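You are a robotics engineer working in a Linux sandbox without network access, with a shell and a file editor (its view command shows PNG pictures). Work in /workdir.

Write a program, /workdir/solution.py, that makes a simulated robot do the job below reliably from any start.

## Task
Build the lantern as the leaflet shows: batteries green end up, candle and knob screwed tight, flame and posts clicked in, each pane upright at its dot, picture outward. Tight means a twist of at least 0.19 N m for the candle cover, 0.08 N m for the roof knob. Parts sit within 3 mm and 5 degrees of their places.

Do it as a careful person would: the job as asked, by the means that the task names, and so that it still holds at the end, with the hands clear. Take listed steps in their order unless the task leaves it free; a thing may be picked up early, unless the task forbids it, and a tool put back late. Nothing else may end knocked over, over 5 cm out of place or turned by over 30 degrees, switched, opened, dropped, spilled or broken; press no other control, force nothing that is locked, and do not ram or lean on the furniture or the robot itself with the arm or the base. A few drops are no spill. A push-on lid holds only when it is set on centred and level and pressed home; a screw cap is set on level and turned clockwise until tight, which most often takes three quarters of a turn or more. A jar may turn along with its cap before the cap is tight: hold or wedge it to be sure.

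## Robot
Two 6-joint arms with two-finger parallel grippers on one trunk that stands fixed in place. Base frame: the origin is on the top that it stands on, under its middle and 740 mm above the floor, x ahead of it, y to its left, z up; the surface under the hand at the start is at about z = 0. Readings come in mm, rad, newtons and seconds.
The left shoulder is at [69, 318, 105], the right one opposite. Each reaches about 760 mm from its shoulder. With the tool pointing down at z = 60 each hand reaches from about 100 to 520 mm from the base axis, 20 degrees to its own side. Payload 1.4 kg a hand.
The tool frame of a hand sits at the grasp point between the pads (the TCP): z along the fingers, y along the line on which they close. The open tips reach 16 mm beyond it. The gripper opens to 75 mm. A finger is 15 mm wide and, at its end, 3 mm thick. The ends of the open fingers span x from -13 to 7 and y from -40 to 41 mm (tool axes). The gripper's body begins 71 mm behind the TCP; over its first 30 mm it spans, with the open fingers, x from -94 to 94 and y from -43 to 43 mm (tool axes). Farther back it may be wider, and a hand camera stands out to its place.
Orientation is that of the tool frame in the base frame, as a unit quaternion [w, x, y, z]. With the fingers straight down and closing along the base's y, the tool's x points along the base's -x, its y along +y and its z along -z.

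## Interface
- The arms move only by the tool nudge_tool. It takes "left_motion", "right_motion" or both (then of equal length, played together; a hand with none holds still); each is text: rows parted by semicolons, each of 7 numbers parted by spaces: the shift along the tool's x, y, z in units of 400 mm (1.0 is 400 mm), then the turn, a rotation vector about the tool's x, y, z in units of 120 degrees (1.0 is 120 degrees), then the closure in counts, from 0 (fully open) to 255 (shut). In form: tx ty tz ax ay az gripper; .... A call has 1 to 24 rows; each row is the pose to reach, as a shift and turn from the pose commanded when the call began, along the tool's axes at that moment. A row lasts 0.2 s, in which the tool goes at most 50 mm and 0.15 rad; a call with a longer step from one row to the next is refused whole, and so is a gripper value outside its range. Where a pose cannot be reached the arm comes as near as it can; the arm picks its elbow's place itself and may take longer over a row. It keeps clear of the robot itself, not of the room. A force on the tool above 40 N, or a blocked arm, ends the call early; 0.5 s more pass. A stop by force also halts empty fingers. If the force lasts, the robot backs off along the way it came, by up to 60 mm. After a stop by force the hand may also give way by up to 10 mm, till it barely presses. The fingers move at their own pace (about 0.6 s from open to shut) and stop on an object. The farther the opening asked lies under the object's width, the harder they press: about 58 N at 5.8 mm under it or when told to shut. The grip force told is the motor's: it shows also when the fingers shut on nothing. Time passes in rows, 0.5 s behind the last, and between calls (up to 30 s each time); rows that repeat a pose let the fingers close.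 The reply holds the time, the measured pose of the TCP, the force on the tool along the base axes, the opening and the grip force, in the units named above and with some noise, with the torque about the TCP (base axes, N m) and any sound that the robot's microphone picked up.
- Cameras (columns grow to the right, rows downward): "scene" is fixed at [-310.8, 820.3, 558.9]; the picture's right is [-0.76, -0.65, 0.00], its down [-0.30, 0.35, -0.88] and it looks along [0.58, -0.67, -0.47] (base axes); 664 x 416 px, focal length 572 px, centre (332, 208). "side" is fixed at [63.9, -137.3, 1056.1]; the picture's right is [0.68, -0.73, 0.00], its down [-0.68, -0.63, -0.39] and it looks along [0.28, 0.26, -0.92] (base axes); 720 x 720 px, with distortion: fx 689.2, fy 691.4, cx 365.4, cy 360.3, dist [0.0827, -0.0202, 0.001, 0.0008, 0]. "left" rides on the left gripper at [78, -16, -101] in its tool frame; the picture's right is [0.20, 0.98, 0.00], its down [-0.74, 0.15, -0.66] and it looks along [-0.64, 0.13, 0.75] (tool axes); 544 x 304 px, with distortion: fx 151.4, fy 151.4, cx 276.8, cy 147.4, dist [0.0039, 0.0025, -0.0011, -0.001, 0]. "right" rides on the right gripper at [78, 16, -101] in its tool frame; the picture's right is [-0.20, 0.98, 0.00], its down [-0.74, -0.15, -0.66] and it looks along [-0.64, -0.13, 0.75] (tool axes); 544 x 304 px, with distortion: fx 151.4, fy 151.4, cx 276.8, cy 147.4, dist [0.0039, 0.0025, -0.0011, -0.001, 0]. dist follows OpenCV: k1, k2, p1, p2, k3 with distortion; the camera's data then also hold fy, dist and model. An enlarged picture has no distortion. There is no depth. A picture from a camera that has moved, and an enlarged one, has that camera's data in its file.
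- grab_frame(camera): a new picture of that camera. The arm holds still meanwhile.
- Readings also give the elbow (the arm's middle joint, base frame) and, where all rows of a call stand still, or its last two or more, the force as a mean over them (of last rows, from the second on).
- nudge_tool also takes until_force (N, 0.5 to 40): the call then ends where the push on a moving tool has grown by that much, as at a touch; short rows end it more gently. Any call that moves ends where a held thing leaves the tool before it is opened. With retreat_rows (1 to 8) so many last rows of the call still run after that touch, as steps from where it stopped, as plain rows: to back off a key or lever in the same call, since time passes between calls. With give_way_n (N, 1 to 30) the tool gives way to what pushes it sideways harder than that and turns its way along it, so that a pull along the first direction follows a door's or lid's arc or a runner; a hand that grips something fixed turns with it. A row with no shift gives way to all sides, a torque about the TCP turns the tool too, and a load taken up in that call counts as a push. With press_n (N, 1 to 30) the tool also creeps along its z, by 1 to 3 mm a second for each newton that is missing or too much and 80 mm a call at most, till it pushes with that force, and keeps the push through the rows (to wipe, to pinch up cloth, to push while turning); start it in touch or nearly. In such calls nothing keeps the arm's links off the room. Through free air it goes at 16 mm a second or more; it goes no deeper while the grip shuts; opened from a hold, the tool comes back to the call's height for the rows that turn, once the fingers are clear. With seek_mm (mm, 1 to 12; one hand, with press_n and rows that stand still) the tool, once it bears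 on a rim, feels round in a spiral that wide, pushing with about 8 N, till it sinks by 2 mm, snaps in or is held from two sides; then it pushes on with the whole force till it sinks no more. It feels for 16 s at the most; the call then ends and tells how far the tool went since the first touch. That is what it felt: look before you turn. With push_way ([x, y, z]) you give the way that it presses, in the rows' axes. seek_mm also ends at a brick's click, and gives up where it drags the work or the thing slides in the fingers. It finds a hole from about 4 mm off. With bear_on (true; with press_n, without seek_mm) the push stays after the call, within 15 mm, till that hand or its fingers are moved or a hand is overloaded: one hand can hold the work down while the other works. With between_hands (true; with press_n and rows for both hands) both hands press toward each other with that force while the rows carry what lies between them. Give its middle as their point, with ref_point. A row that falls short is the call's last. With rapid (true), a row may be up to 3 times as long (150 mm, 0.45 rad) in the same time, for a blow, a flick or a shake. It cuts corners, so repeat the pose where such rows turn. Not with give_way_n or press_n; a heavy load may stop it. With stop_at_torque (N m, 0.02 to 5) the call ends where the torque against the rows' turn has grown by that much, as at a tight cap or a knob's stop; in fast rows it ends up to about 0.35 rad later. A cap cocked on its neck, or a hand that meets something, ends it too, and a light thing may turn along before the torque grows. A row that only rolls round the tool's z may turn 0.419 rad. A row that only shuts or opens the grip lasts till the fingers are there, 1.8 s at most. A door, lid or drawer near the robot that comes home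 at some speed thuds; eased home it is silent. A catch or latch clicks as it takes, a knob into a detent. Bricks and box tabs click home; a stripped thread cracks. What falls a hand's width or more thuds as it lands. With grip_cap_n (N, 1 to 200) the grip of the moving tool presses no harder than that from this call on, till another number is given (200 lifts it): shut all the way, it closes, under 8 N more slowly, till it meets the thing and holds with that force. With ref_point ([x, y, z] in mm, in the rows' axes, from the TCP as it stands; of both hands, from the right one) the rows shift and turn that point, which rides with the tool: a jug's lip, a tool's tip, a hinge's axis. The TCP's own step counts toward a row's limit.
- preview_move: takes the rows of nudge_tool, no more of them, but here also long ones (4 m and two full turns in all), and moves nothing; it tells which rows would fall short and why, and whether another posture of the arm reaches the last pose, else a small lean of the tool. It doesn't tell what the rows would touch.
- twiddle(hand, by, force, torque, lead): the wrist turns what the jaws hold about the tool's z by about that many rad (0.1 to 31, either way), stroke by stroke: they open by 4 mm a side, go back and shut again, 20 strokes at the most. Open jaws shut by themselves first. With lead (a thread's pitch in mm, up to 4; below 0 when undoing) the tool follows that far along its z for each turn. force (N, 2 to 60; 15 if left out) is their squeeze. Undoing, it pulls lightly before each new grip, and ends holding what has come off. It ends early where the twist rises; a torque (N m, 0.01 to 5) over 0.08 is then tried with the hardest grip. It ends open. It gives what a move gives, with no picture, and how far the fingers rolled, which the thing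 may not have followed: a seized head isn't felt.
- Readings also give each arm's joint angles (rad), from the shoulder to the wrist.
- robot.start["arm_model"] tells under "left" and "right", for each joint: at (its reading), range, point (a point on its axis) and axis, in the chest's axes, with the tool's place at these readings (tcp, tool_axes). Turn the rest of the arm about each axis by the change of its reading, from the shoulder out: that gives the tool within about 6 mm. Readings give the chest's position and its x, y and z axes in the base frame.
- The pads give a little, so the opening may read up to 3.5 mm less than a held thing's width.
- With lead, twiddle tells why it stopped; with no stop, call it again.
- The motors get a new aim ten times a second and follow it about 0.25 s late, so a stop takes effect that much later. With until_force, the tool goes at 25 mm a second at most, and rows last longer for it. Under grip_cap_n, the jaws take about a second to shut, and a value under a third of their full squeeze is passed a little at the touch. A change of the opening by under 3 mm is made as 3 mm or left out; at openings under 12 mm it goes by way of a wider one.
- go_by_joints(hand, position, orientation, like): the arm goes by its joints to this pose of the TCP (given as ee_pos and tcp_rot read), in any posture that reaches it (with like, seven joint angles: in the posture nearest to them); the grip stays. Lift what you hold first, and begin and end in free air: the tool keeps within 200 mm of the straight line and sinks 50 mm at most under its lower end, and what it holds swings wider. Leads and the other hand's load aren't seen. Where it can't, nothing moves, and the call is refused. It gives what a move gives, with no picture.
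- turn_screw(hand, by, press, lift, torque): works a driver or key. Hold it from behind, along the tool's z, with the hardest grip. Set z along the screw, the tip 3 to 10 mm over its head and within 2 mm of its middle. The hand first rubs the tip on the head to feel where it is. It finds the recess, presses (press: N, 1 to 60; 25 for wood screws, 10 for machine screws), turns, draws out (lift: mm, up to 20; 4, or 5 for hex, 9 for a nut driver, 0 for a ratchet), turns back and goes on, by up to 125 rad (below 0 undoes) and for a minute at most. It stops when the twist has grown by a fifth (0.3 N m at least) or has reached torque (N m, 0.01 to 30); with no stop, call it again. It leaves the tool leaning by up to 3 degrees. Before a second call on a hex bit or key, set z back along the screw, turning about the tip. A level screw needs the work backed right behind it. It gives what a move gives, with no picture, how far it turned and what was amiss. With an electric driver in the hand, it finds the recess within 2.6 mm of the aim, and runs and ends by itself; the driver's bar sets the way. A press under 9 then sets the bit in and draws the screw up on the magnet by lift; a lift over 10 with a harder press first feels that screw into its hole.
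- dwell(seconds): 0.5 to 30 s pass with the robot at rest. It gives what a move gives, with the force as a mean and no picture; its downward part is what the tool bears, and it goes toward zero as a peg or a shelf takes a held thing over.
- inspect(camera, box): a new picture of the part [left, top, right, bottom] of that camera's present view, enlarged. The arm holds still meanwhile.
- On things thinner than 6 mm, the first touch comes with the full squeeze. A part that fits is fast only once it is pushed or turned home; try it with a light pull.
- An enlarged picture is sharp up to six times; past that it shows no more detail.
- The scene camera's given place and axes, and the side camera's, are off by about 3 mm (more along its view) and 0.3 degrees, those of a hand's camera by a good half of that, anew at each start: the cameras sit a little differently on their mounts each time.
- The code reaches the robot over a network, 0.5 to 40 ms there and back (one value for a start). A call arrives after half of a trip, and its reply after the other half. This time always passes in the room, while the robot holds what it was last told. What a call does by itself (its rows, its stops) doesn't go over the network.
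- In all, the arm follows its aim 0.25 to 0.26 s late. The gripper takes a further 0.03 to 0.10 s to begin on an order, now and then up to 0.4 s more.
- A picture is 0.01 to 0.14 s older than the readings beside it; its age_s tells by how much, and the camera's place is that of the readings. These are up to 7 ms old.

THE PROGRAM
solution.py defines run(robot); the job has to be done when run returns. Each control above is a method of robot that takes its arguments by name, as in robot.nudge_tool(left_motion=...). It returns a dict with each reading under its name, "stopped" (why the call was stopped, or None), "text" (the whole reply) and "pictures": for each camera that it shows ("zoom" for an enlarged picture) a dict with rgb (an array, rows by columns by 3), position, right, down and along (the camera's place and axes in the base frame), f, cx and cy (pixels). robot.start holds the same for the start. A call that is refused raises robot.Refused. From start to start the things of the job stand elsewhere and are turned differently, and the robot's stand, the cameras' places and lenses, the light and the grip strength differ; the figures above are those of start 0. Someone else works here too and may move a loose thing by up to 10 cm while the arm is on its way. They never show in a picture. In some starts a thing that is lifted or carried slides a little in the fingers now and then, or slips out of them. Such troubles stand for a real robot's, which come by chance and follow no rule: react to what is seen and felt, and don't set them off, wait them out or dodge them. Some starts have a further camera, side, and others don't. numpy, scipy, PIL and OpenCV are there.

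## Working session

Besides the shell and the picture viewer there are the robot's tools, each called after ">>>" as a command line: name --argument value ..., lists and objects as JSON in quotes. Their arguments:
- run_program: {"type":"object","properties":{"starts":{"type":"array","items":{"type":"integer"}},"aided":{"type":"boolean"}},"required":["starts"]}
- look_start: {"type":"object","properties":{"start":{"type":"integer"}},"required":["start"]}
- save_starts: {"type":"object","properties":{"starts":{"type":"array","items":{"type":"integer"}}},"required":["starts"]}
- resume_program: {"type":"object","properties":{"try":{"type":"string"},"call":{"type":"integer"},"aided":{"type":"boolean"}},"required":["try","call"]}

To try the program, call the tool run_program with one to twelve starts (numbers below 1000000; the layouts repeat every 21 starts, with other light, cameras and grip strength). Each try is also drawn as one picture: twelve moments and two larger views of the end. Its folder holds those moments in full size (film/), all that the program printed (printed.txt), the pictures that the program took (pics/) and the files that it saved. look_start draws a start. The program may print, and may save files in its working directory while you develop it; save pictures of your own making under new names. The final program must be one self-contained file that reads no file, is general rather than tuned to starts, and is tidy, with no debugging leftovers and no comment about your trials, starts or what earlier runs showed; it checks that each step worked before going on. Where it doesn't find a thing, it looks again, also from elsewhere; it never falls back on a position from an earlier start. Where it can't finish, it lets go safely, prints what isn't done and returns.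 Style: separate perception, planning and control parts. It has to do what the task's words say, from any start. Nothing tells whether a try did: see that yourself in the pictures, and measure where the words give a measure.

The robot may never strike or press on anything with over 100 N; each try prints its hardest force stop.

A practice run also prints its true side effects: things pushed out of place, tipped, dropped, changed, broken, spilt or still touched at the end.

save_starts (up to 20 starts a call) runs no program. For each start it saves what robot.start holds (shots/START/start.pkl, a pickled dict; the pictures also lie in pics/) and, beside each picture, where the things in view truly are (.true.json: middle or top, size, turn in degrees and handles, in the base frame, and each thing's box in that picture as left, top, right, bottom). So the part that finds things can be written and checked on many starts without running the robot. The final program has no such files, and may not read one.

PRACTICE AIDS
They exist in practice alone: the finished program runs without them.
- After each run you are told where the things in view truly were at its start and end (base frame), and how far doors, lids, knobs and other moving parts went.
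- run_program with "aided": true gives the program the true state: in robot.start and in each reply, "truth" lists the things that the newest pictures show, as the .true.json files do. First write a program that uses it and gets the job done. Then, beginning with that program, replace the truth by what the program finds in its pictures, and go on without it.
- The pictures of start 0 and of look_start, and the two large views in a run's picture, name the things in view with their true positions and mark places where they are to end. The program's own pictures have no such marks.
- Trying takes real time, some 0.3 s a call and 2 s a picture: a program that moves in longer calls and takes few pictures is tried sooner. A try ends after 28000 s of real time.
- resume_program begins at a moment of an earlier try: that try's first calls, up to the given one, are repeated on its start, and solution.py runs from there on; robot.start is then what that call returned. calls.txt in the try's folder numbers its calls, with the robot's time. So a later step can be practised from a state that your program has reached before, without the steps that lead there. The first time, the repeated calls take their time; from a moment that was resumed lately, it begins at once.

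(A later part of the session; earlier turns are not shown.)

```bash
cd /workdir && wc -l src/*.py dev/*.py && ls runs | tail -5 && ls runs/028_start113/pics
```

```text
   161 src/a_geometry.py
   183 src/b_shape.py
   118 src/c_parts.py
   144 src/d_robot.py
   227 src/e_fit.py
   226 src/f_belief.py
   151 src/g_eyes.py
   350 src/h_find.py
   398 src/i_plan.py
   169 src/j_control.py
   405 src/k_skills.py
    90 src/l_scout.py
   137 src/m_job.py
    40 dev/aided.py
    16 dev/cal1.py
    25 dev/cal2.py
    28 dev/cal3.py
    32 dev/cal4.py
    30 dev/cal5.py
    11 dev/draw.py
     5 dev/ed.py
    76 dev/exp_batt.py
    66 dev/exp_cover.py
    41 dev/exp_job.py
    72 dev/exp_screw.py
    18 dev/exp_survey.py
    17 dev/fr.py
     8 dev/grip1.py
    71 dev/harness.py
    37 dev/k0.py
  2759 dev/lib.py
    12 dev/prof.py
     7 dev/pv.py
    29 dev/reach.py
    30 dev/refine.py
    31 dev/scene.py
    21 dev/shapes.py
    18 dev/sheet.py
    25 dev/sv.py
    16 dev/t1.py
    23 dev/t2.py
    11 dev/t3.py
    10 dev/t4.py
    18 dev/t5.py
    21 dev/t6.py
    13 dev/t7.py
    59 dev/tf.py
    26 dev/tg.py
    72 dev/tp.py
     7 dev/truth.py
    21 dev/vz.py
    21 dev/why.py
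  6602 total
024_start125
025_start0
026_start0
027_start0
028_start113
000_left.json
000_left.png
000_right.json
000_right.png
000_scene.json
000_scene.png
000_side.json
000_side.png
```

View /workdir/runs/028_start113/pics/000_scene.png

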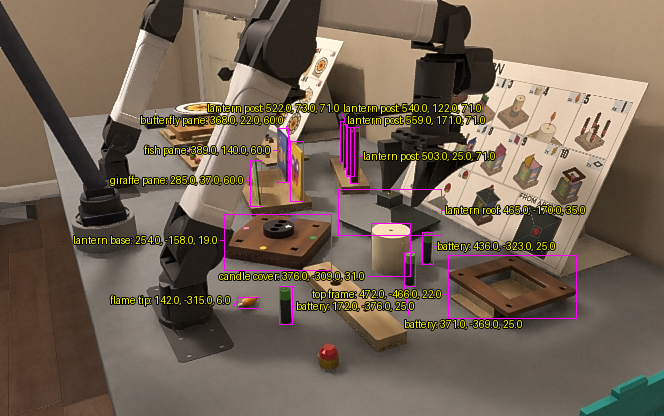

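```bash
cd /workdir && cat src/a_geometry.py src/b_shape.py src/c_parts.py
```

```text
"""Builds the lantern kit with a two-armed robot.

Parts of this file: geometry, models of the parts and of the robot, perception,
planning, control, and the job itself.  Lengths are in mm and angles in rad;
a pose is a 4 x 4 matrix.
"""
import itertools
import math

import cv2
import numpy as np
from scipy.sparse.csgraph import dijkstra
from scipy.spatial import ConvexHull
from scipy.spatial.distance import cdist
from scipy.spatial.transform import Rotation

# ============================================================================
# Geometry
# ============================================================================

DEG = math.pi / 180
UP = np.array([0.0, 0.0, 1.0])


def vec(*values):
    return np.array(values, float)


def unit(v):
    v = np.asarray(v, float)
    return v / (np.linalg.norm(v, axis=-1, keepdims=True) + 1e-12)


def norm(v):
    return float(np.linalg.norm(v))


def wrap(angle, period=2 * math.pi):
    return (angle + period / 2) % period - period / 2


def pose(rotation=None, position=None):
    T = np.eye(4)
    if rotation is not None:
        T[:3, :3] = rotation
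    if position is not None:
        T[:3, 3] = position
    return T


def shift(x=0.0, y=0.0, z=0.0):
    return pose(None, (x, y, z))


def turn_x(a):
    c, s = math.cos(a), math.sin(a)
    return np.array([[1, 0, 0, 0], [0, c, -s, 0], [0, s, c, 0], [0, 0, 0, 1.0]])


def turn_y(a):
    c, s = math.cos(a), math.sin(a)
    return np.array([[c, 0, s, 0], [0, 1, 0, 0], [-s, 0, c, 0], [0, 0, 0, 1.0]])


def turn_z(a):
    c, s = math.cos(a), math.sin(a)
    return np.array([[c, -s, 0, 0], [s, c, 0, 0], [0, 0, 1, 0], [0, 0, 0, 1.0]])


def inverse(T):
    return pose(T[:3, :3].T, -T[:3, :3].T @ T[:3, 3])


def apply(T, points):
    return np.asarray(points, float) @ T[:3, :3].T + T[:3, 3]


def rotation_of(rotvec):
    return cv2.Rodrigues(np.ascontiguousarray(rotvec, float))[0]


def rotvec_of(R):
    return Rotation.from_matrix(R[:3, :3]).as_rotvec()


def nudge_of(twist):
    """The pose for a shift and a rotation vector, given as six numbers."""
    return pose(rotation_of(twist[3:6]), twist[:3])


def twist_of(T):
    return np.concatenate([T[:3, 3], rotvec_of(T)])


def yaw_of(T):
    return math.atan2(T[1, 0], T[0, 0])


def tilt_of(T):
    return math.acos(np.clip(T[2, 2], -1, 1))


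def standing(x, y, z=0.0, yaw=0.0):
    return shift(x, y, z) @ turn_z(yaw)


def flattened(T):
    return standing(T[0, 3], T[1, 3], 0, yaw_of(T))


def along(axis, position=(0, 0, 0), hint=(1.0, 0.0, 0.0)):
    """A pose whose z is this axis and whose x is near the hint."""
    z = unit(axis)
    y = np.cross(z, hint)
    if norm(y) < 1e-3:
        y = np.cross(z, np.roll(hint, 1) + 0.1)
    y = unit(y)
    return pose(np.column_stack([np.cross(y, z), y, z]), position)


def blend(A, B, share):
    """The pose this share of the way from A to B."""
    R = A[:3, :3] @ rotation_of(share * rotvec_of(A[:3, :3].T @ B[:3, :3]))
    return pose(R, A[:3, 3] + share * (B[:3, 3] - A[:3, 3]))


def gap_between(A, B):
    """Distance and angle between two poses."""
    return norm(A[:3, 3] - B[:3, 3]), norm(rotvec_of(A[:3, :3].T @ B[:3, :3]))



def about(point, T):
    """The motion T carried out about this point."""
    return shift(*point) @ T @ shift(*-np.asarray(point, float))


def turn_onto(a, b):
    """The least turn that takes direction a to direction b."""
    axis = np.cross(unit(a), unit(b))
    return pose(rotation_of(unit(axis) * math.atan2(norm(axis), unit(a) @ unit(b))))


def adjoint(T):
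    """Takes a twist in the frame T to the frame that T is given in."""
    A = np.zeros((6, 6))
    A[:3, :3] = A[3:, 3:] = T[:3, :3]
    x, y, z = T[:3, 3]
    A[:3, 3:] = np.array([[0, -z, y], [z, 0, -x], [-y, x, 0]]) @ T[:3, :3]
    return A


def turns(axis, angles):
    """A stack of turns about axis 0, 1 or 2."""
    T = np.zeros((len(angles), 4, 4))
    a, b = (axis + 1) % 3, (axis + 2) % 3
    T[:, axis, axis] = T[:, 3, 3] = 1
    T[:, a, a] = T[:, b, b] = np.cos(angles)
    T[:, b, a] = np.sin(angles)
    T[:, a, b] = -T[:, b, a]
    return T

# ============================================================================
# Models: shapes
# ============================================================================

# Log brightness, log red/green and log blue/green against the table top, and their spreads.
MATERIALS = {
    "any": ((0.0, 0.0, 0.0), (99.0, 99.0, 99.0)),
    "brown": ((-0.50, 0.29, -0.26), (0.70, 0.14, 0.17)),
    "hollow": ((-1.50, 0.20, -0.15), (0.70, 0.25, 0.25)),
    "black": ((-0.90, -0.01, 0.02), (0.70, 0.10, 0.12)),
    "paper": ((0.62, -0.02, 0.02), (0.35, 0.09, 0.09)),
    "wax": ((0.15, 0.05, -0.13), (0.65, 0.08, 0.10)),
    "wax top": ((0.57, 0.02, -0.12), (0.45, 0.09, 0.09)),
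    "finger": ((-1.00, 0.00, 0.00), (0.65, 0.10, 0.12)),
    "wood": ((0.05, 0.14, -0.27), (0.70, 0.08, 0.11)),
    "slate": ((-0.60, -0.065, -0.06), (0.55, 0.07, 0.07)),
    "lime": ((-0.15, -0.50, -0.70), (0.70, 0.22, 0.28)),
    "green": ((-0.35, -0.65, -0.48), (0.70, 0.36, 0.24)),
    "blue": ((-0.20, -0.30, 0.62), (0.70, 0.30, 0.30)),
    "pink": ((0.20, 0.48, 0.22), (0.70, 0.22, 0.16)),
    "yellow": ((-0.10, 0.19, -1.15), (0.70, 0.15, 0.50)),
    "orange": ((-0.05, 0.40, -1.02), (0.70, 0.18, 0.42)),
    "red": ((-0.45, 1.05, 0.10), (0.70, 0.42, 0.25)),
    "brass": ((-0.35, 0.25, -0.80), (0.85, 0.18, 0.40)),
}
MATERIAL_INDEX = {name: k for k, name in enumerate(MATERIALS)}
MATERIAL_MEAN = np.array([m for m, _ in MATERIALS.values()], np.float32)
MATERIAL_SPREAD = np.array([s for _, s in MATERIALS.values()], np.float32)


class Solid:
    """A convex body, as its corners and its bounding planes."""

    def __init__(self, corners):
        hull = ConvexHull(corners)
        self.corners = np.asarray(corners, float)[hull.vertices]
        self.seams = np.asarray(corners, float)[np.vstack([hull.simplices[:, [k, k - 1]] for k in range(3)])]
        self.planes = np.unique(hull.equations.round(6), axis=0)
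        self.centre = (self.corners.min(0) + self.corners.max(0)) / 2
        self.radius = np.linalg.norm(self.corners - self.centre, axis=1).max()

    def hides(self, eye, points, skin):
        """Which points lie behind this body, grown by skin, as seen from the eye."""
        start = self.planes[:, :3] @ eye + self.planes[:, 3] - skin
        slope = (points - eye) @ self.planes[:, :3].T
        with np.errstate(divide="ignore", invalid="ignore"):
            reach = -start / slope
        enter = np.where(slope < 0, reach, 0.0).max(1)
        leave = np.where(slope >= 0, reach, 1.0).min(1)
        return np.maximum(enter, 0.0) < np.minimum(leave, 1.0)

    def distance(self, points):
        """A lower bound of the points' distance from the body; negative inside."""
        return (points @ self.planes[:, :3].T + self.planes[:, 3]).max(-1)


def box_corners(x, y, z):
    return np.array(list(itertools.product(x, y, z)), float)


def square(half, z):
    return box_corners((-half, half), (-half, half), (z,))


def ring(radius, z, centre=(0, 0), count=16):
    a = np.arange(count) * 2 * math.pi / count
    return np.column_stack([centre[0] + radius * np.cos(a), centre[1] + radius * np.sin(a), np.full(count, z)])


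class Shape:
    """What a thing looks like: samples of its edges, round flanks, and convex bodies.

    An edge sample is a row of: point, tangent, and for each of its two faces the
    normal and the way that leads into that face; then the two materials.
    """

    def __init__(self):
        self.samples = np.zeros((0, 20))
        self.flanks = []
        self.solids = []

    def body(self, *corners):
        self.solids.append(Solid(np.vstack(corners)))
        return self

    def add(self, points, tangent, normals, ways, materials):
        columns = [points, tangent, normals[0], ways[0], normals[1], ways[1]]
        rows = [np.broadcast_to(c, np.shape(points)) for c in columns]
        ids = np.broadcast_to([MATERIAL_INDEX[m] for m in materials], (len(points), 2))
        self.samples = np.vstack([self.samples, np.hstack(rows + [ids])])

    def sweep(self, outline, outward, profile, materials, skip=()):
        """Edges of a profile of (offset, z), listed with the body on its left, run round an outline."""
        tangent = np.cross(UP, outward)
        steps = unit(np.diff(np.array(profile, float), axis=0))
        for k in range(1, len(profile) - 1):
            if k in skip:
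                continue
            ways = [sign * (outward * step[0] + UP * step[1]) for sign, step in ((-1, steps[k - 1]), (1, steps[k]))]
            normals = [outward * step[1] - UP * step[0] for step in steps[k - 1:k + 1]]
            points = outline + outward * profile[k][0] + UP * profile[k][1]
            self.add(points, tangent, normals, ways, materials[k - 1:k + 1])
        return self

    def lathe(self, profile, materials, centre=(0, 0), count=24, skip=(), flanks=()):
        """A round form; the profile's offsets are radii."""
        outward = ring(1.0, 0.0, count=count)
        for k in flanks:
            self.flanks.append((vec(*centre, 0), profile[k], profile[k + 1], MATERIAL_INDEX[materials[k]]))
        return self.sweep(vec(*centre, 0), outward, profile, materials, skip)

    def oblong(self, half, profile, materials, centre=(0, 0), count=(8, 8), inset=0.0, skip=()):
        """A rectangular form; the profile's offsets add to the half sizes."""
        for axis, sign in itertools.product((0, 1), (-1, 1)):
            n = count[1 - axis]
            outline, outward = np.zeros((n, 3)), np.zeros((n, 3))
            outline[:, axis], outward[:, axis] = sign * half[axis], sign
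            outline[:, 1 - axis] = (half[1 - axis] - inset) * ((np.arange(n) + 0.5) * 2 / max(n, 1) - 1)
            self.sweep(outline + vec(*centre, 0), outward, profile, materials, skip)
        return self

    def line(self, start, end, normals, materials, count):
        """A straight outer edge between two faces with these normals."""
        tangent = unit(np.subtract(end, start))
        first, second = (unit(n - tangent * (tangent @ n)) for n in np.array(normals, float))
        ways = unit(first * (first @ second) - second), unit(second * (first @ second) - first)
        share = ((np.arange(count) + 0.5) / count)[:, None]
        self.add(start + share * np.subtract(end, start), tangent, (first, second), ways, materials)
        return self

    def uprights(self, half, heights, material, centre=(0, 0), count=8):
        """The four upright edges of a block."""
        for sx, sy in itertools.product((-1, 1), (-1, 1)):
            x, y = centre[0] + sx * half[0], centre[1] + sy * half[1]
            self.line(vec(x, y, heights[0]), vec(x, y, heights[1]), [(sx, 0, 0), (0, sy, 0)], (material,) * 2, count)
        return self

    def edges(self, eye):
        """The edges that face the eye: points, tangents, ways into the inner face, both materials."""
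        S = self.samples
        sight = unit(eye - S[:, 0:3])
        first, second = (sight * S[:, 6:9]).sum(1) > 0.03, (sight * S[:, 12:15]).sum(1) > 0.03
        keep = (first != second) | (first & (S[:, 18] != S[:, 19]))
        way = np.where(first[:, None], S[:, 9:12], S[:, 15:18])
        inner = np.where(first, S[:, 18], S[:, 19])
        outer = np.where(first & second, S[:, 19], 0)
        rows = [np.column_stack([S[:, 0:6], way, inner, outer])[keep]]
        for centre, (r0, z0), (r1, z1), material in self.flanks:
            e = eye - centre
            cosine = (r0 + (r1 - r0) / (z1 - z0) * (e[2] - z0)) / (math.hypot(e[0], e[1]) + 1e-9)
            if abs(cosine) < 0.98:
                count = int(np.clip(abs(z1 - z0) / 2.5, 2, 14))
                share = ((np.arange(count) + 0.5) / count)[:, None]
                for sign in (-1, 1):
                    a = math.atan2(e[1], e[0]) + sign * math.acos(cosine)
                    out = vec(math.cos(a), math.sin(a), 0)
                    step = out * (r1 - r0) + UP * (z1 - z0)
                    rest = np.concatenate([unit(step), -out, [material, 0]])
                    rows.append(np.hstack([centre + out * r0 + UP * z0 + share * step, np.tile(rest, (count, 1))]))
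        return np.vstack(rows)



class Kind:
    """A sort of thing: its shape, how many turns about z leave it alike (0: any), and its width in a grip.

    A hold is a point of it between the pads, which close along its y, and how far that point
    lies inside the fingers' outline.
    """

    def __init__(self, name, shape, folds=1, width=0.0, holds=(), tilts=(0, 12, 22, 32, 42), skin=0.4):
        self.name, self.shape, self.folds, self.width, self.skin = name, shape, folds, width, skin
        self.holds, self.tilts = holds, tilts
        corners = np.vstack([solid.corners for solid in shape.solids])
        self.low, self.high = corners.min(0), corners.max(0)
        self.middle = (self.low + self.high) / 2
        self.corners = box_corners(*zip(self.low, self.high))
        self.radius = float(np.linalg.norm(corners[:, :2], axis=1).max())
        seams = np.vstack([solid.seams for solid in shape.solids])
        share = np.linspace(0, 1, 15)[:, None, None]
        points = np.vstack([corners, (seams[:, 0] * share + seams[:, 1] * (1 - share)).reshape(-1, 3)])
        self.points = points[np.unique(np.round(points / max(7.0, self.radius / 5)), axis=0, return_index=True)[1]]


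# ============================================================================
# Models: the kit
# ============================================================================

BASE_TOP, HOLDER_TOP, CELL_FLOOR = 24.0, 38.0, 24.0
POST_PITCH, CELL_PITCH, DOT_REACH = 48.0, 16.6, 61.0
SIDES = {"green": (0, -1), "blue": (1, 0), "pink": (0, 1), "yellow": (-1, 0)}
CORNERS = ((1, -1), (1, 1), (-1, 1), (-1, -1))


def base_shape():
    s = Shape().body(square(68.5, 0), square(68.5, BASE_TOP - 1.5)).body(ring(25.6, 20), ring(25.6, HOLDER_TOP - 1.2))
    s.oblong((69.75, 69.75), [(-9, 0.3), (0, 0.3), (0, 23.9), (-9, 23.9)], ["brown"] * 3, count=(14, 14), inset=9)
    for colour, (x, y) in SIDES.items():
        s.lathe([(9, 24.3), (5, 24.3), (0, 24.3)], ["brown", colour], (x * DOT_REACH, y * DOT_REACH), 14)
    for x, y in CORNERS:
        s.oblong((5, 5), [(3, BASE_TOP), (1, BASE_TOP), (0.5, BASE_TOP - 1), (0.5, 10)], ["brown", "brown", "hollow"],
                 (x * POST_PITCH, y * POST_PITCH), (3, 3), 0.5)
    s.lathe([(30, BASE_TOP), (25.65, BASE_TOP), (25.65, HOLDER_TOP), (20, HOLDER_TOP)], ["brown", "black", "black"],
            count=36, flanks=[1])
    for x in (-1, 0, 1):
        s.lathe([(9, HOLDER_TOP), (7.45, HOLDER_TOP), (7.45, 25)], ["black", "hollow"], (x * CELL_PITCH, 0), 12)
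    return s


def battery_shape(r=7.0, re=6.9, z0=0.3, zg=36.2, z1=49.5):
    s = Shape().body(ring(6.7, 0.5), ring(6.7, 49.3))
    return s.lathe([(0, z0), (re, z0), (r, 2), (r, zg), (r, 48), (re, z1), (0, z1)],
                   ["black", "black", "black", "lime", "lime", "lime"], count=18, skip=(2, 4), flanks=(2, 3))


def cover_shape(r=29.0, z0=0.0, z1=62.0):
    s = Shape().body(ring(28.8, 0.3, count=24), ring(28.8, 61.3, count=24))
    s.lathe([(20, z0), (r, z0), (r, z1), (20, z1)], ["wax", "wax", "wax top"], count=40, flanks=[1])
    return s.lathe([(9, z1), (3.0, z1 - 0.7), (3.0, 55)], ["wax top", "wax"], count=12)


def flame_shape(rp=2.7, z0=0.0, r0=1.9, rs=3.8, zs=6.8, r1=6.2, z1=9.6, r2=6.35, z2=17.5, r3=3.8, z3=25.9, r4=0.3, z4=34.0):
    s = Shape().body(ring(3.6, 7.3), ring(6, 10), ring(6.1, 17.8), ring(0.2, 33)).body(ring(2.5, 0.3), ring(2.5, 7))
    profile = [(0, z0), (r0, z0), (rp, 1.2), (rp, zs), (rs, zs), (r1, z1), (r2, z2), (r3, z3), (r4, z4)]
    return s.lathe(profile, ["wax"] * 3 + ["orange"] * 5, count=14, flanks=(2, 4, 5, 6, 7))


def post_shape(h=8.0, top=110.0, peg=12.0, hp=5.0, rt=3.5, zt=115.0, rc=2.3, zc=116.9):
    s = Shape().body(square(7.8, 0.2), square(7.8, top - 0.3)).body(square(hp - 0.3, -peg + 0.5), square(hp - 0.3, 0))
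    s.body(ring(3, top - 1, count=8), ring(3, zt, count=8))
    s.uprights((h, h), (0, top), "brown", count=16).uprights((hp, hp), (-peg + 1.5, 0), "brown", count=4)
    for x, y in CORNERS:
        s.oblong((2, 2), [(-1, top - 5), (0, top - 5), (0, top), (-1, top)], ["brown"] * 3, ((h - 2) * x, (h - 2) * y), (2, 2), skip=(1,))
    s.oblong((h, h), [(-2, 0), (0, 0), (0, 5)], ["brown"] * 2, count=(2, 2), inset=-2.5)
    s.oblong((hp - 0.6, hp - 0.6), [(-2, -peg), (0, -peg), (0.6, -peg + 1.5)], ["brown"] * 2, count=(3, 3))
    return s.lathe([(rt, top), (rt, zt), (rc, zc), (0, zc)], ["brown"] * 3, count=10, flanks=(0, 1))


def sheet_shape(material, w=43.1, t=1.45, top=109.0):
    s = Shape().body(box_corners((0.3 - w, w - 0.3), (0.15 - t, t - 0.15), (0.2, top - 0.2)))
    s.oblong((w, t), [(-1, 0), (0, 0), (0, top), (-1, top)], [material] * 3, count=(20, 1))
    return s.uprights((w, t), (0, top), material, count=20)


def frame_shape(h=60.75, z0=0.0, z1=7.9, o=35.15, r=3.85, c=0.5):
    s = Shape()
    for k in range(4):
        s.body(apply(turn_z(k * math.pi / 2), box_corners((-60, 60), (36, 60), (1.2, 6.8))))
    s.oblong((h, h), [(-9, z0), (0, z0), (0, z1), (-9, z1)], ["brown"] * 3, count=(14, 14), inset=4)
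    s.oblong((o, o), [(9, z1), (0, z1 - c), (0, z0 + c), (9, z0)], ["brown"] * 3, count=(10, 10), inset=2)
    for x, y in CORNERS:
        s.lathe([(9, z1), (r, z1 - c), (r, z0 + c), (9, z0)], ["brown", "hollow", "brown"], (x * POST_PITCH, y * POST_PITCH), 10)
    return s


def roof_shape(h=65.7, z0=6.5, z1=10.4, ha=19.0, za=41.5, hb=16.65, hb2=16.65, zb=60.0, r=2.4, zs=69.7, hp=34.0):
    s = Shape().body(square(h - 0.5, z0 + 0.3), square(h - 0.5, z1 - 0.3), square(ha - 0.5, za - 0.5))
    s.body(box_corners((0.7 - hb, hb - 0.7), (0.7 - hb2, hb2 - 0.7), (za - 3, zb - 0.5))).body(square(hp - 0.5, 0.3), square(hp - 0.5, z0))
    s.body(ring(2.6, zb - 1, count=8), ring(2.6, zs - 0.5, count=8))
    s.oblong((h, h), [(-9, z0), (0, z0), (0, z1), (ha - h, za)], ["slate"] * 3, count=(14, 14), inset=3)
    s.oblong((hb, hb2), [(0, za), (0, zb), (-5, zb)], ["slate"] * 2, count=(5, 5), inset=2).uprights((hb - 0.4, hb2 - 0.4), (za, zb - 1), "slate", count=4)
    s.oblong((hp, hp), [(-9, 0), (0, 0), (0, z0)], ["slate"] * 2, count=(8, 8), inset=2)
    for x, y in CORNERS:
        s.line(vec(h * x, h * y, z1), vec(ha * x, ha * y, za), [(x * (za - z1), 0, h - ha), (0, y * (za - z1), h - ha)], ("slate",) * 2, 10)
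    return s.lathe([(9, zb), (r, zb), (r, zs - 0.4), (0, zs - 0.4)], ["slate", "brass", "brass"], count=12, flanks=[1])


def knob_shape(r=11.4, z0=0.0, z1=12.4, r2=9.1, z2=18.2, r3=5.8, z3=22.7, z4=22.9):
    s = Shape().body(ring(r - 0.5, 0.4), ring(r - 0.5, z1), ring(r2 - 0.5, z2), ring(r3 - 0.5, z3 - 0.4))
    return s.lathe([(0, z0), (r, z0), (r, z1), (r2, z2), (r3, z3), (0.1, z4)], ["brass", "brass", "red", "red", "red"], count=20, flanks=(1, 2, 3, 4))


def board_shape(hx, hy, top):
    s = Shape().body(box_corners((0.5 - hx, hx - 0.5), (0.5 - hy, hy - 0.5), (0, top - 0.5)))
    return s.oblong((hx, hy), [(-5, 0), (0, 0), (0, top), (-5, top)], ["wood"] * 3, count=(int(hx / 5) + 1, int(hy / 5) + 1), inset=3)


def stand_shape(hx=35.0, hy=76.0, z0=4.0, near=38.0, far=58.0):
    s = board_shape(hx, hy, z0)
    for side in (-1, 1):
        middle, half = (0, side * (near + far) / 2), (hx, (far - near) / 2)
        s.body(box_corners((0.5 - hx, hx - 0.5), (side * near, side * far), (0, 17.5))).uprights(half, (z0, 18), "wood", middle, 3)
    return s


BASE = Kind("base", base_shape())
BATTERY = Kind("battery", battery_shape(), 0, 14.0, [((0, 0, 44), 8)])
COVER = Kind("candle cover", cover_shape(), 0, 58.0, [((0, 0, 48), 10)], (0, 10, 20, 30, 40))
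FLAME = Kind("flame", flame_shape(), 0, 12.8, [((0, 0, 15), 6.2)], (-90, -48, -42, 0, 22, 40, 70, 76, 90))
POST = Kind("post", post_shape(), 4, 16.0, [((0, 0, 80), 10), ((0, 0, 98), 10)])
PANES = {colour: Kind(name + " pane", sheet_shape(colour), 1, 3.0, [((x, 0, z), 11) for x in (-6, 6) for z in (68, 78, 88)], (16, 22, 28, 34, 41, 48))
         for colour, name in (("green", "giraffe"), ("blue", "fish"), ("pink", "flower"), ("yellow", "butterfly"))}
FRAME = Kind("top frame", frame_shape(), 4, 26.0, [((x, y, 5), 8) for x in (-8, 8) for y in (-48, 48)])
ROOF = Kind("roof", roof_shape(), 4, 33.5, [((0, 0, 54), 8)])
KNOB = Kind("knob", knob_shape(), 0, 23.0, [((0, 0, 8.5), 6.5)], (15, 22, 29, 36))
BAR = Kind("bar", board_shape(105, 22.5, 17), 2)
PANE_RACK = Kind("pane rack", board_shape(116, 60, 14), 2)
POST_RACK = Kind("post rack", board_shape(105, 30, 19), 2)
STAND = Kind("stand", stand_shape(), 2)
LEAFLET = Kind("leaflet", sheet_shape("paper", 210, 1, 298))
```

```bash
cd /workdir && cat src/d_robot.py src/e_fit.py
```

```text
# ============================================================================
# Models: the robot
# ============================================================================

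HANDS = ("left", "right")
OTHER = {"left": "right", "right": "left"}
SIDE = {"left": 1, "right": -1}
JOINT_LOW = vec(-2.5, -1.54, 0.035, -1.536, -1.536, -2.059)
JOINT_HIGH = vec(2.5, 2.06, 3.05, 1.536, 1.536, 2.059)
JOINT_STIFFNESS = vec(80, 80, 80, 10, 10, 10)
FULL_OPENING = 75.0
DOWNWARD = pose(np.diag([-1.0, 1.0, -1.0]))
WRIST_TO_TCP = vec(44, 0, 166.3)
# For each joint: the step that leads to it, its axis, its sense and its angle at a reading of zero.
JOINTS = ((shift(), 2, 1, 0), (shift(20, 0, 105), 1, 1, 0), (shift(0, 0, 264), 1, 1, -math.pi / 2),
          (shift(245, 0, 60), 1, 1, -math.pi / 2), (shift(0, 0, -74), 0, -1, 0), (shift(), 2, -1, 0))
FLANGE = DOWNWARD @ shift(*WRIST_TO_TCP)

# The robot's mast and mounting plates, and the wall; and the room that is kept out of until the table has been seen.
FIXTURES = [Solid(np.vstack([ring(56, 0), ring(56, 75)])), Solid(np.vstack([ring(36, 0), ring(36, 900)])),
            Solid(box_corners((10, 112), (200, 400), (0, 4))), Solid(box_corners((10, 112), (-400, -200), (0, 4))),
            Solid(box_corners((705, 900), (-1200, 1200), (0, 900)))]
UNSEEN = [Solid(box_corners((130, 900), (-1200, 1200), (0, 165))),
          Solid(np.vstack([box_corners((515, 900), (-1200, 1200), (0,)), box_corners((650, 900), (-1200, 1200), (300,))]))]


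def arm_foot(hand):
    return shift(60, 300 * SIDE[hand], 0)


def joints_of(hand, reading):
    """The six joint angles of a reading, counted alike for both arms and refined by the finer reading of the pose."""
    j, mirror = reading[hand + "_joint angles"], -SIDE[hand]
    q = vec(mirror * j[0], j[1], j[3], j[4], mirror * (j[5] - math.pi / 2), mirror * j[6])
    T, told = tool_pose(arm_foot(hand), q), Rotation.from_quat(np.roll(reading[hand + "_tcp_rot"], -1)).as_matrix()
    weight = 1 / vec(0.1, 0.1, 0.1, 7e-4, 7e-4, 7e-4)
    J = weight[:, None] * (adjoint(shift(*-T[:3, 3])) @ joint_screws(arm_foot(hand), q)[0])
    miss = weight * np.concatenate([reading[hand + "_ee_pos"] - T[:3, 3], rotvec_of(told @ T[:3, :3].T)])
    return q + np.clip(np.linalg.solve(J.T @ J + np.eye(6) / 6e-4 ** 2, J.T @ miss), -0.002, 0.002)


def link_frames(foot, Q):
    """For a stack of postures: the frames after each joint, and the tool's."""
    frames, T = [], foot
    for k, (step, axis, sense, zero) in enumerate(JOINTS):
        T = T @ step @ turns(axis, sense * Q[:, k] + zero)
        frames.append(T)
    return frames + [T @ FLANGE]


def tool_pose(foot, q):
    return link_frames(foot, q[None])[-1][0]


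def postures(foot, tools):
    """The joint angles for a stack of tool poses; NaN where the arm is too short."""
    tools = inverse(foot) @ np.reshape(tools, (-1, 4, 4))
    R = tools[:, :3, :3]
    wrist = tools[:, :3, 3] - R @ WRIST_TO_TCP
    swing = np.arctan2(wrist[:, 1], wrist[:, 0])
    M = turns(2, -swing)[:, :3, :3] @ R @ DOWNWARD[:3, :3]
    pitch = np.arctan2(M[:, 0, 2], M[:, 2, 2])
    out = np.hypot(wrist[:, 0], wrist[:, 1]) + 74 * np.sin(pitch) - 20
    up = wrist[:, 2] + 74 * np.cos(pitch) - 105
    forearm = math.hypot(245, 60)
    cosine = (out ** 2 + up ** 2 - 264 ** 2 - forearm ** 2) / (2 * 264 * forearm)
    bend = np.arccos(np.where(np.abs(cosine) < 1, cosine, np.nan))
    shoulder = np.arctan2(out, up) - np.arctan2(forearm * np.sin(bend), 264 + forearm * np.cos(bend))
    elbow = bend + math.atan2(60, 245)
    return np.column_stack([swing, shoulder, elbow, pitch + math.pi - shoulder - elbow,
                            np.arcsin(np.clip(M[:, 1, 2], -1, 1)), -np.arctan2(M[:, 1, 0], M[:, 1, 1])])


def joint_screws(foot, q):
    """The twist of each joint in the base frame, as columns; and the weight's torque on each, in N m."""
    frames = np.array(link_frames(foot, q[None]))[:, 0]
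    axes = np.array([sense * frames[k, :3, axis] for k, (_, axis, sense, _) in enumerate(JOINTS)])
    screws = np.hstack([np.cross(frames[:6, :3, 3], axes), axes])
    torque = np.zeros(6)
    for last, mass, point in ((2, 1.5, frames[2, :3, 3]), (3, 1.0, frames[3, :3, 3]), (6, 1.0, apply(frames[6], (-40, 0, -100)))):
        torque[:last] += (screws[:last, 2] + np.cross(axes[:last], point)[:, 2]) * mass * 9.81e-3
    return screws.T, torque


def finger_back(z):
    return np.interp(z, (-55, -47, -37, 16), (-96, -96, -57, -5))


def finger_thickness(z):
    return np.interp(z, (-45, -14, 16), (22, 7.5, 3))


def finger_shape(side, front=7.0, tip=16.0, t0=2.25, t1=7.3, z1=-13.1, t2=21.0, back=-4.6, back2=-50.3, in0=0.0, in2=1.5):
    """One finger, with its inner face at y = 0."""
    s = Shape()
    for levels in ((16, -14), (-14, -37, -45, -55)):
        s.body([(x, side * y, z) for z in levels for x in (7, finger_back(z)) for y in (0, finger_thickness(z))])
    faces = ("finger", "finger")
    for (ta, za), (tb, zb) in (((t0, tip - 1), (t1, z1)), ((t1, z1), (t2, -45))):
        s.line(vec(front, side * ta, za), vec(front, side * tb, zb), [(1, 0, 0), (0, side, 0)], faces, 12)
    s.line(vec(back, side * in0, tip), vec(back2, side * in2, -30), [(0, -side, 0), (-1, 0, 1)], faces, 20)
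    return s


FINGER_KINDS = {side: Kind("finger", finger_shape(side), skin=1.0) for side in (-1, 1)}
PALM = [Solid(box_corners((-98, 7), (-41, 41), (-83, -55)))]


def pad_point(bite):
    """The point in the tool's frame that lies this far inside both long edges of the fingers."""
    return vec(7 - bite, 0, 28 - 2.414 * bite)


def hand_balls(hand, opening):
    """Balls (x, y, z, radius) in the tool's frame that fill the hand; the fingers' come first."""
    balls = []
    for z in (14.3, 9.5, 4, -2, -9, -17, -27, -38, -47):
        r = finger_thickness(z) / 2 + 0.2
        count = int((7 - finger_back(z)) / max(5.5, 1.7 * r)) + 1
        balls += [(x, side * (opening / 2 + r), z, r) for x in np.linspace(7 - r, finger_back(z) + r, count) for side in (-1, 1)]
    balls += [(x, y, -68, 16) for x in (-84, -59, -33, -7) for y in (-27, 0, 27)]
    balls += [(-84, 0, -94, 17), (87, -18 * SIDE[hand], -111, 20), (55, -12 * SIDE[hand], -116, 14), (20, -6 * SIDE[hand], -120, 14)]
    balls += [(-44, 0, z, 33) for z in (-105, -138, -170)]
    return np.array(balls)


# Balls that fill the links, by the frame that carries them.
LINK_BALLS = {
    0: np.array([(0, 0, 35, 52), (15, 0, 100, 55)], float),
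    1: np.array([(0, 0, z, 46) for z in (55, 105, 155, 210)] + [(0, 0, 264, 54)], float),
    2: np.array([(-25, 0, 30, 44), (25, 0, 45, 46)] + [(x, 0, 60, 43) for x in (70, 115, 160, 205, 245)], float),
    3: np.array([(35, 0, -28, 38), (45, 0, -74, 38), (75, 0, -74, 38)], float),
}
COARSE_BALLS = 7 + sum(len(balls) for balls in LINK_BALLS.values())


def arm_balls(foot, Q, tool_balls):
    """For a stack of postures: the balls' centres, and their radii. The links' balls come last."""
    frames = link_frames(foot, Q)
    groups = [(frames[6], tool_balls)] + [(frames[k], LINK_BALLS[k]) for k in (3, 2, 1, 0)]
    centres = [balls[:, :3] @ T[:, :3, :3].transpose(0, 2, 1) + T[:, None, :3, 3] for T, balls in groups]
    return np.concatenate(centres, axis=1), np.concatenate([balls[:, 3] for _, balls in groups])

# ============================================================================
# Perception: pictures, and fitting models to their edges
# ============================================================================

class View:
    """One picture, with its lens and the colour that the table top has in it."""

    def __init__(self, camera, picture, grey=None):
        self.camera = camera
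        self.rgb = np.asarray(picture["rgb"]).astype(np.float32)
        self.height, self.width = self.rgb.shape[:2]
        axes = np.column_stack([picture["right"], picture["down"], picture["along"]]).astype(float)
        self.told = pose(Rotation.from_matrix(axes).as_matrix(), picture["position"])
        self.focal = vec(picture["f"], picture.get("fy", picture["f"]))
        self.centre = vec(picture["cx"] - 0.5, picture["cy"] - 0.5)
        self.dist = np.array(picture["dist"], float) if picture.get("dist") is not None else np.zeros(5)
        self.table = np.zeros((0, 3))
        self.grey = np.log(np.median(self.rgb.reshape(-1, 3), axis=0) + 8) if grey is None else grey

    def trimmed(self, share):
        """Cuts this share off each side."""
        x, y = int(share * self.width), int(share * self.height)
        self.rgb, self.centre = np.ascontiguousarray(self.rgb[y:-y, x:-x]), self.centre - (x, y)
        self.height, self.width = self.rgb.shape[:2]
        return self

    def project(self, points):
        """Pixels of points in the camera's frame; points out of sight land far outside."""
        z = np.maximum(points[..., 2], 1e-6)
        x, y = points[..., 0] / z, points[..., 1] / z
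        r2 = np.minimum(x * x + y * y, 6.0)
        k1, k2, p1, p2, k3 = self.dist
        wide = (x * x + y * y > 1.3 * ((self.width / self.focal[0]) ** 2 + (self.height / self.focal[1]) ** 2) / 4)
        gain = 1 + r2 * (k1 + r2 * (k2 + r2 * k3))
        u = np.where(wide, x, x * gain + 2 * p1 * x * y + p2 * (r2 + 2 * x * x))
        v = np.where(wide, y, y * gain + p1 * (r2 + 2 * y * y) + 2 * p2 * x * y)
        pixels = np.stack([u, v], -1) * self.focal + self.centre
        return np.where(points[..., 2:3] > 5, np.clip(pixels, -1e4, 1e4), -1e4)

    def rays(self, pixels):
        """Directions in the camera's frame that belong to pixels."""
        K = np.array([[self.focal[0], 0, self.centre[0]], [0, self.focal[1], self.centre[1]], [0, 0, 1]])
        flat = cv2.undistortPoints(np.array(pixels, float).reshape(-1, 1, 2), K, self.dist).reshape(-1, 2)
        return unit(np.column_stack([flat, np.ones(len(flat))]))

    def inside(self, pixels, margin=1):
        u, v = pixels[..., 0], pixels[..., 1]
        return (u >= margin) & (v >= margin) & (u <= self.width - 1 - margin) & (v <= self.height - 1 - margin)

    def tones(self, rgb):
        """Brightness and hue against the table top, as the materials are listed."""
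        L = np.log(np.maximum(rgb, 0) + 8) - self.grey.astype(np.float32)
        return np.stack([L.mean(-1), L[..., 0] - L[..., 1], L[..., 2] - L[..., 1]], -1)


def likeness(tones, material, strictness=1.0):
    """How well tones suit a material (an index, or an array of them), from 0 to 1."""
    d2 = (((tones - MATERIAL_MEAN[material]) / MATERIAL_SPREAD[material]) ** 2).sum(-1)
    return (1 + d2 * (strictness / 6)) ** -3


def sample(image, pixels):
    """The image's values at an array of pixels."""
    flat = np.asarray(pixels, np.float32).reshape(-1, 2)
    size = len(flat)
    padded = np.zeros((-(-max(size, 1) // 512) * 512, 2), np.float32)
    padded[:size] = flat
    values = cv2.remap(image, padded.reshape(-1, 512, 2), None, cv2.INTER_LINEAR, borderMode=cv2.BORDER_REPLICATE)
    return values.reshape((-1,) + image.shape[2:])[:size].reshape(np.shape(pixels)[:-1] + image.shape[2:])


def hidden(points, bodies, balls=(np.zeros((0, 3)), np.zeros(0))):
    """Which points, in the camera's frame, lie behind one of the bodies (pose, solids, skin) or balls."""
    rays, (centres, radii) = unit(points), balls
    ahead = rays @ centres.T
    nearest = np.clip(ahead, 0, np.linalg.norm(points, axis=1)[:, None])
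    covered = ((centres ** 2).sum(1) - 2 * nearest * ahead + nearest ** 2 < radii ** 2).any(1)
    for T, solids, skin in bodies:
        back = inverse(T)
        for solid in solids:
            centre = T[:3, :3] @ solid.centre + T[:3, 3]
            near = ~covered & (centre @ centre - np.maximum(rays @ centre, 0) ** 2 < (solid.radius + 2 * abs(skin)) ** 2)
            if near.any():
                covered[near] = solid.hides(back[:3, 3], apply(back, points[near]), skin)
    return covered


class Trace:
    """The edges of one shape that one picture should show, and the edges found beside them."""

    CHOICES = 4

    def __init__(self, view, shape, T, bodies, balls):
        self.view, self.T = view, T
        rows = shape.edges(inverse(T)[:3, 3])
        points = apply(T, rows[:, 0:3])
        pixels = view.project(points)
        run = view.project(points + 0.1 * rows[:, 3:6] @ T[:3, :3].T) - pixels
        inward = view.project(points + 0.1 * rows[:, 6:9] @ T[:3, :3].T) - pixels
        normal = unit(run) @ np.array([[0, 1.0], [-1, 0]])
        normal *= -np.sign((normal * inward).sum(1))[:, None]
        keep = view.inside(pixels, 3) & (np.linalg.norm(run, axis=1) * points[:, 2] > 0.012 * view.focal[0])
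        keep[keep] = ~hidden(points[keep], [(T, shape.solids, -0.35)] + bodies, balls)
        self.local, self.pixels, self.normal = rows[keep, 0:3], pixels[keep], normal[keep]
        self.inner, self.outer = rows[keep, 9].astype(int), rows[keep, 10].astype(int)
        self.count = int(keep.sum())
        self.scale = view.focal[0] / np.maximum(points[keep, 2], 1.0)

    def moved(self, T):
        """How far each edge moves across itself, in pixels, if the shape has this pose."""
        return ((self.view.project(apply(T, self.local)) - self.pixels) * self.normal).sum(1)

    def search(self, reach):
        """Finds the likeliest edges within this many pixels across each sample."""
        view = self.view
        step = max(1.0, reach / 28)
        half = int(reach / step) + 4
        offsets = np.arange(-half, half + 1) * step
        line = self.pixels[:, None] + offsets[None, :, None] * self.normal[:, None]
        side = (self.normal @ np.array([[0, 1.0], [-1, 0]]))[:, None] * 1.2 * step
        image = view.rgb if step < 1.5 else cv2.GaussianBlur(view.rgb, (0, 0), 0.45 * step)
        rgb = (sample(image, line) + sample(image, line + side) + sample(image, line - side)) / 3
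        slope = np.linalg.norm(rgb[:, 2:] - rgb[:, :-2], axis=-1)
        before = view.tones((rgb[:, 1:-5] + rgb[:, 0:-6]) / 2)
        after = view.tones((rgb[:, 5:-1] + rgb[:, 6:]) / 2)
        low, mid, high = slope[:, 1:-3], slope[:, 2:-2], slope[:, 3:-1]
        contrast = np.linalg.norm((before - after) * vec(1.0, 1.8, 1.5), axis=-1)
        inner, outer = self.inner[:, None], self.outer[:, None]
        suits = likeness(before, inner) * (0.25 + 0.75 * likeness(after, outer))
        suits *= 1 - 0.6 * likeness(after, inner) / (likeness(after, inner) + likeness(before, inner) + 1e-6)
        merit = (mid >= low) * (mid > high) * suits * contrast ** 2 / (contrast ** 2 + 0.03) * mid / (mid + 6)
        merit *= view.inside(line[:, 3:-3], 1)
        best = np.argsort(-merit, axis=1)[:, :self.CHOICES]
        low, mid, high = (np.take_along_axis(a, best, 1) for a in (low, mid, high))
        fraction = np.clip(0.5 * (low - high) / np.minimum(low - 2 * mid + high, -1e-6), -0.5, 0.5)
        self.found = offsets[3:-3][best] + fraction * step
        self.merit = np.take_along_axis(merit, best, 1)
        self.step = step


class Fit:
    """Fits standardised unknowns, which start at zero with unit spread, to the edges in pictures.

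    places(x) gives, for each sight (view, shape), the shape's pose in the camera's frame;
    screens(x) gives, for each sight, the bodies and the balls that may hide it.
    """

    STRAY = 0.06

    def __init__(self, sights, places, screens, size):
        self.sights, self.places, self.screens = sights, places, screens
        self.x, self.cov = np.zeros(size), np.eye(size)
        rng = np.random.default_rng(1)
        for stage in range(5):
            if not self._trace():
                break
            spread = np.sqrt(((self.J @ self.cov) * self.J).sum(1))
            reach = float(np.clip(2.8 * np.percentile(spread, 85), 5, 110))
            self._search(reach)
            last = reach <= 5
            starts = np.zeros((1, size))
            if not last:
                draws = rng.standard_normal((60 if stage else 160, size)) @ np.linalg.cholesky(self.cov).T
                starts = np.vstack([starts, draws * rng.uniform(0.4, 1.5, (len(draws), 1))])
            self._settle(starts, max(reach / 7, 1.2), max(reach / 30, 0.7), last)
            if last and stage:
                break
        self._judge()

    def _trace(self):
        places, screens = self.places(self.x), self.screens(self.x)
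        self.traces = [Trace(view, shape, T, *hide) for (view, shape), T, hide in zip(self.sights, places, screens)]
        self.live = [k for k, t in enumerate(self.traces) if t.count >= 3]
        if not self.live:
            return False
        columns = []
        for axis in np.eye(len(self.x)):
            moved = self.places(self.x + 1e-3 * axis)
            columns.append(np.concatenate([self.traces[k].moved(moved[k]) for k in self.live]) * 1e3)
        self.J = np.column_stack(columns)
        return True

    def _search(self, reach):
        traces = [self.traces[k] for k in self.live]
        for trace in traces:
            trace.search(reach)
        self.found = np.vstack([t.found for t in traces])
        self.merit = np.vstack([t.merit for t in traces])
        self.noise = np.concatenate([np.hypot(1.2 * t.step, 0.45 * t.scale) for t in traces])

    def _shares(self, moves, width):
        miss = self.found[None] - moves[:, :, None]
        weight = self.merit * np.exp(-0.5 * np.minimum((miss / width) ** 2, 60))
        total = weight.sum(-1) + self.STRAY
        return weight / total[..., None], total

    def _settle(self, steps, wide, narrow, last):
        J, eye = self.J, np.eye(len(self.x))
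        for k, width in enumerate(np.geomspace(wide, narrow, 8)):
            shares, total = self._shares(steps @ J.T, width)
            if k in (2, 5, 7):
                merit = np.log(total).sum(1) * 0.25 - 0.5 * ((steps + self.x) ** 2).sum(1)
                keep = np.argsort(-merit)[:{2: 30, 5: 6, 7: 1}[k]]
                steps, shares = steps[keep], shares[keep]
            trust = 1 / np.maximum(self.noise, 1.5 * width) ** 2
            weights = shares.sum(-1) * trust
            H = (J.T[None] * weights[:, None, :]) @ J + eye
            pull = ((shares * self.found).sum(-1) * trust) @ J - self.x
            steps = np.linalg.solve(H, pull[..., None])[..., 0]
        self.x = self.x + steps[0]
        self.info = H[0]
        self.cov = np.linalg.inv(H[0] if last else (H[0] - eye) / 3 + eye)
        self.moves = J @ steps[0]

    def _judge(self):
        """For each sight: how many samples it has, the share of them that met an edge, and that share by the edges' merit."""
        self.counts = [t.count for t in self.traces]
        self.support, self.quality = [0.0] * len(self.traces), [0.0] * len(self.traces)
        at = 0
        for k in self.live:
            t = self.traces[k]
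            miss = np.abs(t.found - self.moves[at:at + t.count, None])
            merit = (t.merit * (miss < np.maximum(1.2, 0.4 * t.scale)[:, None])).max(1)
            t.met = merit > self.STRAY
            self.support[k], self.quality[k] = float(t.met.mean()), float(np.minimum(merit / 0.3, 1).mean())
            at += t.count
```

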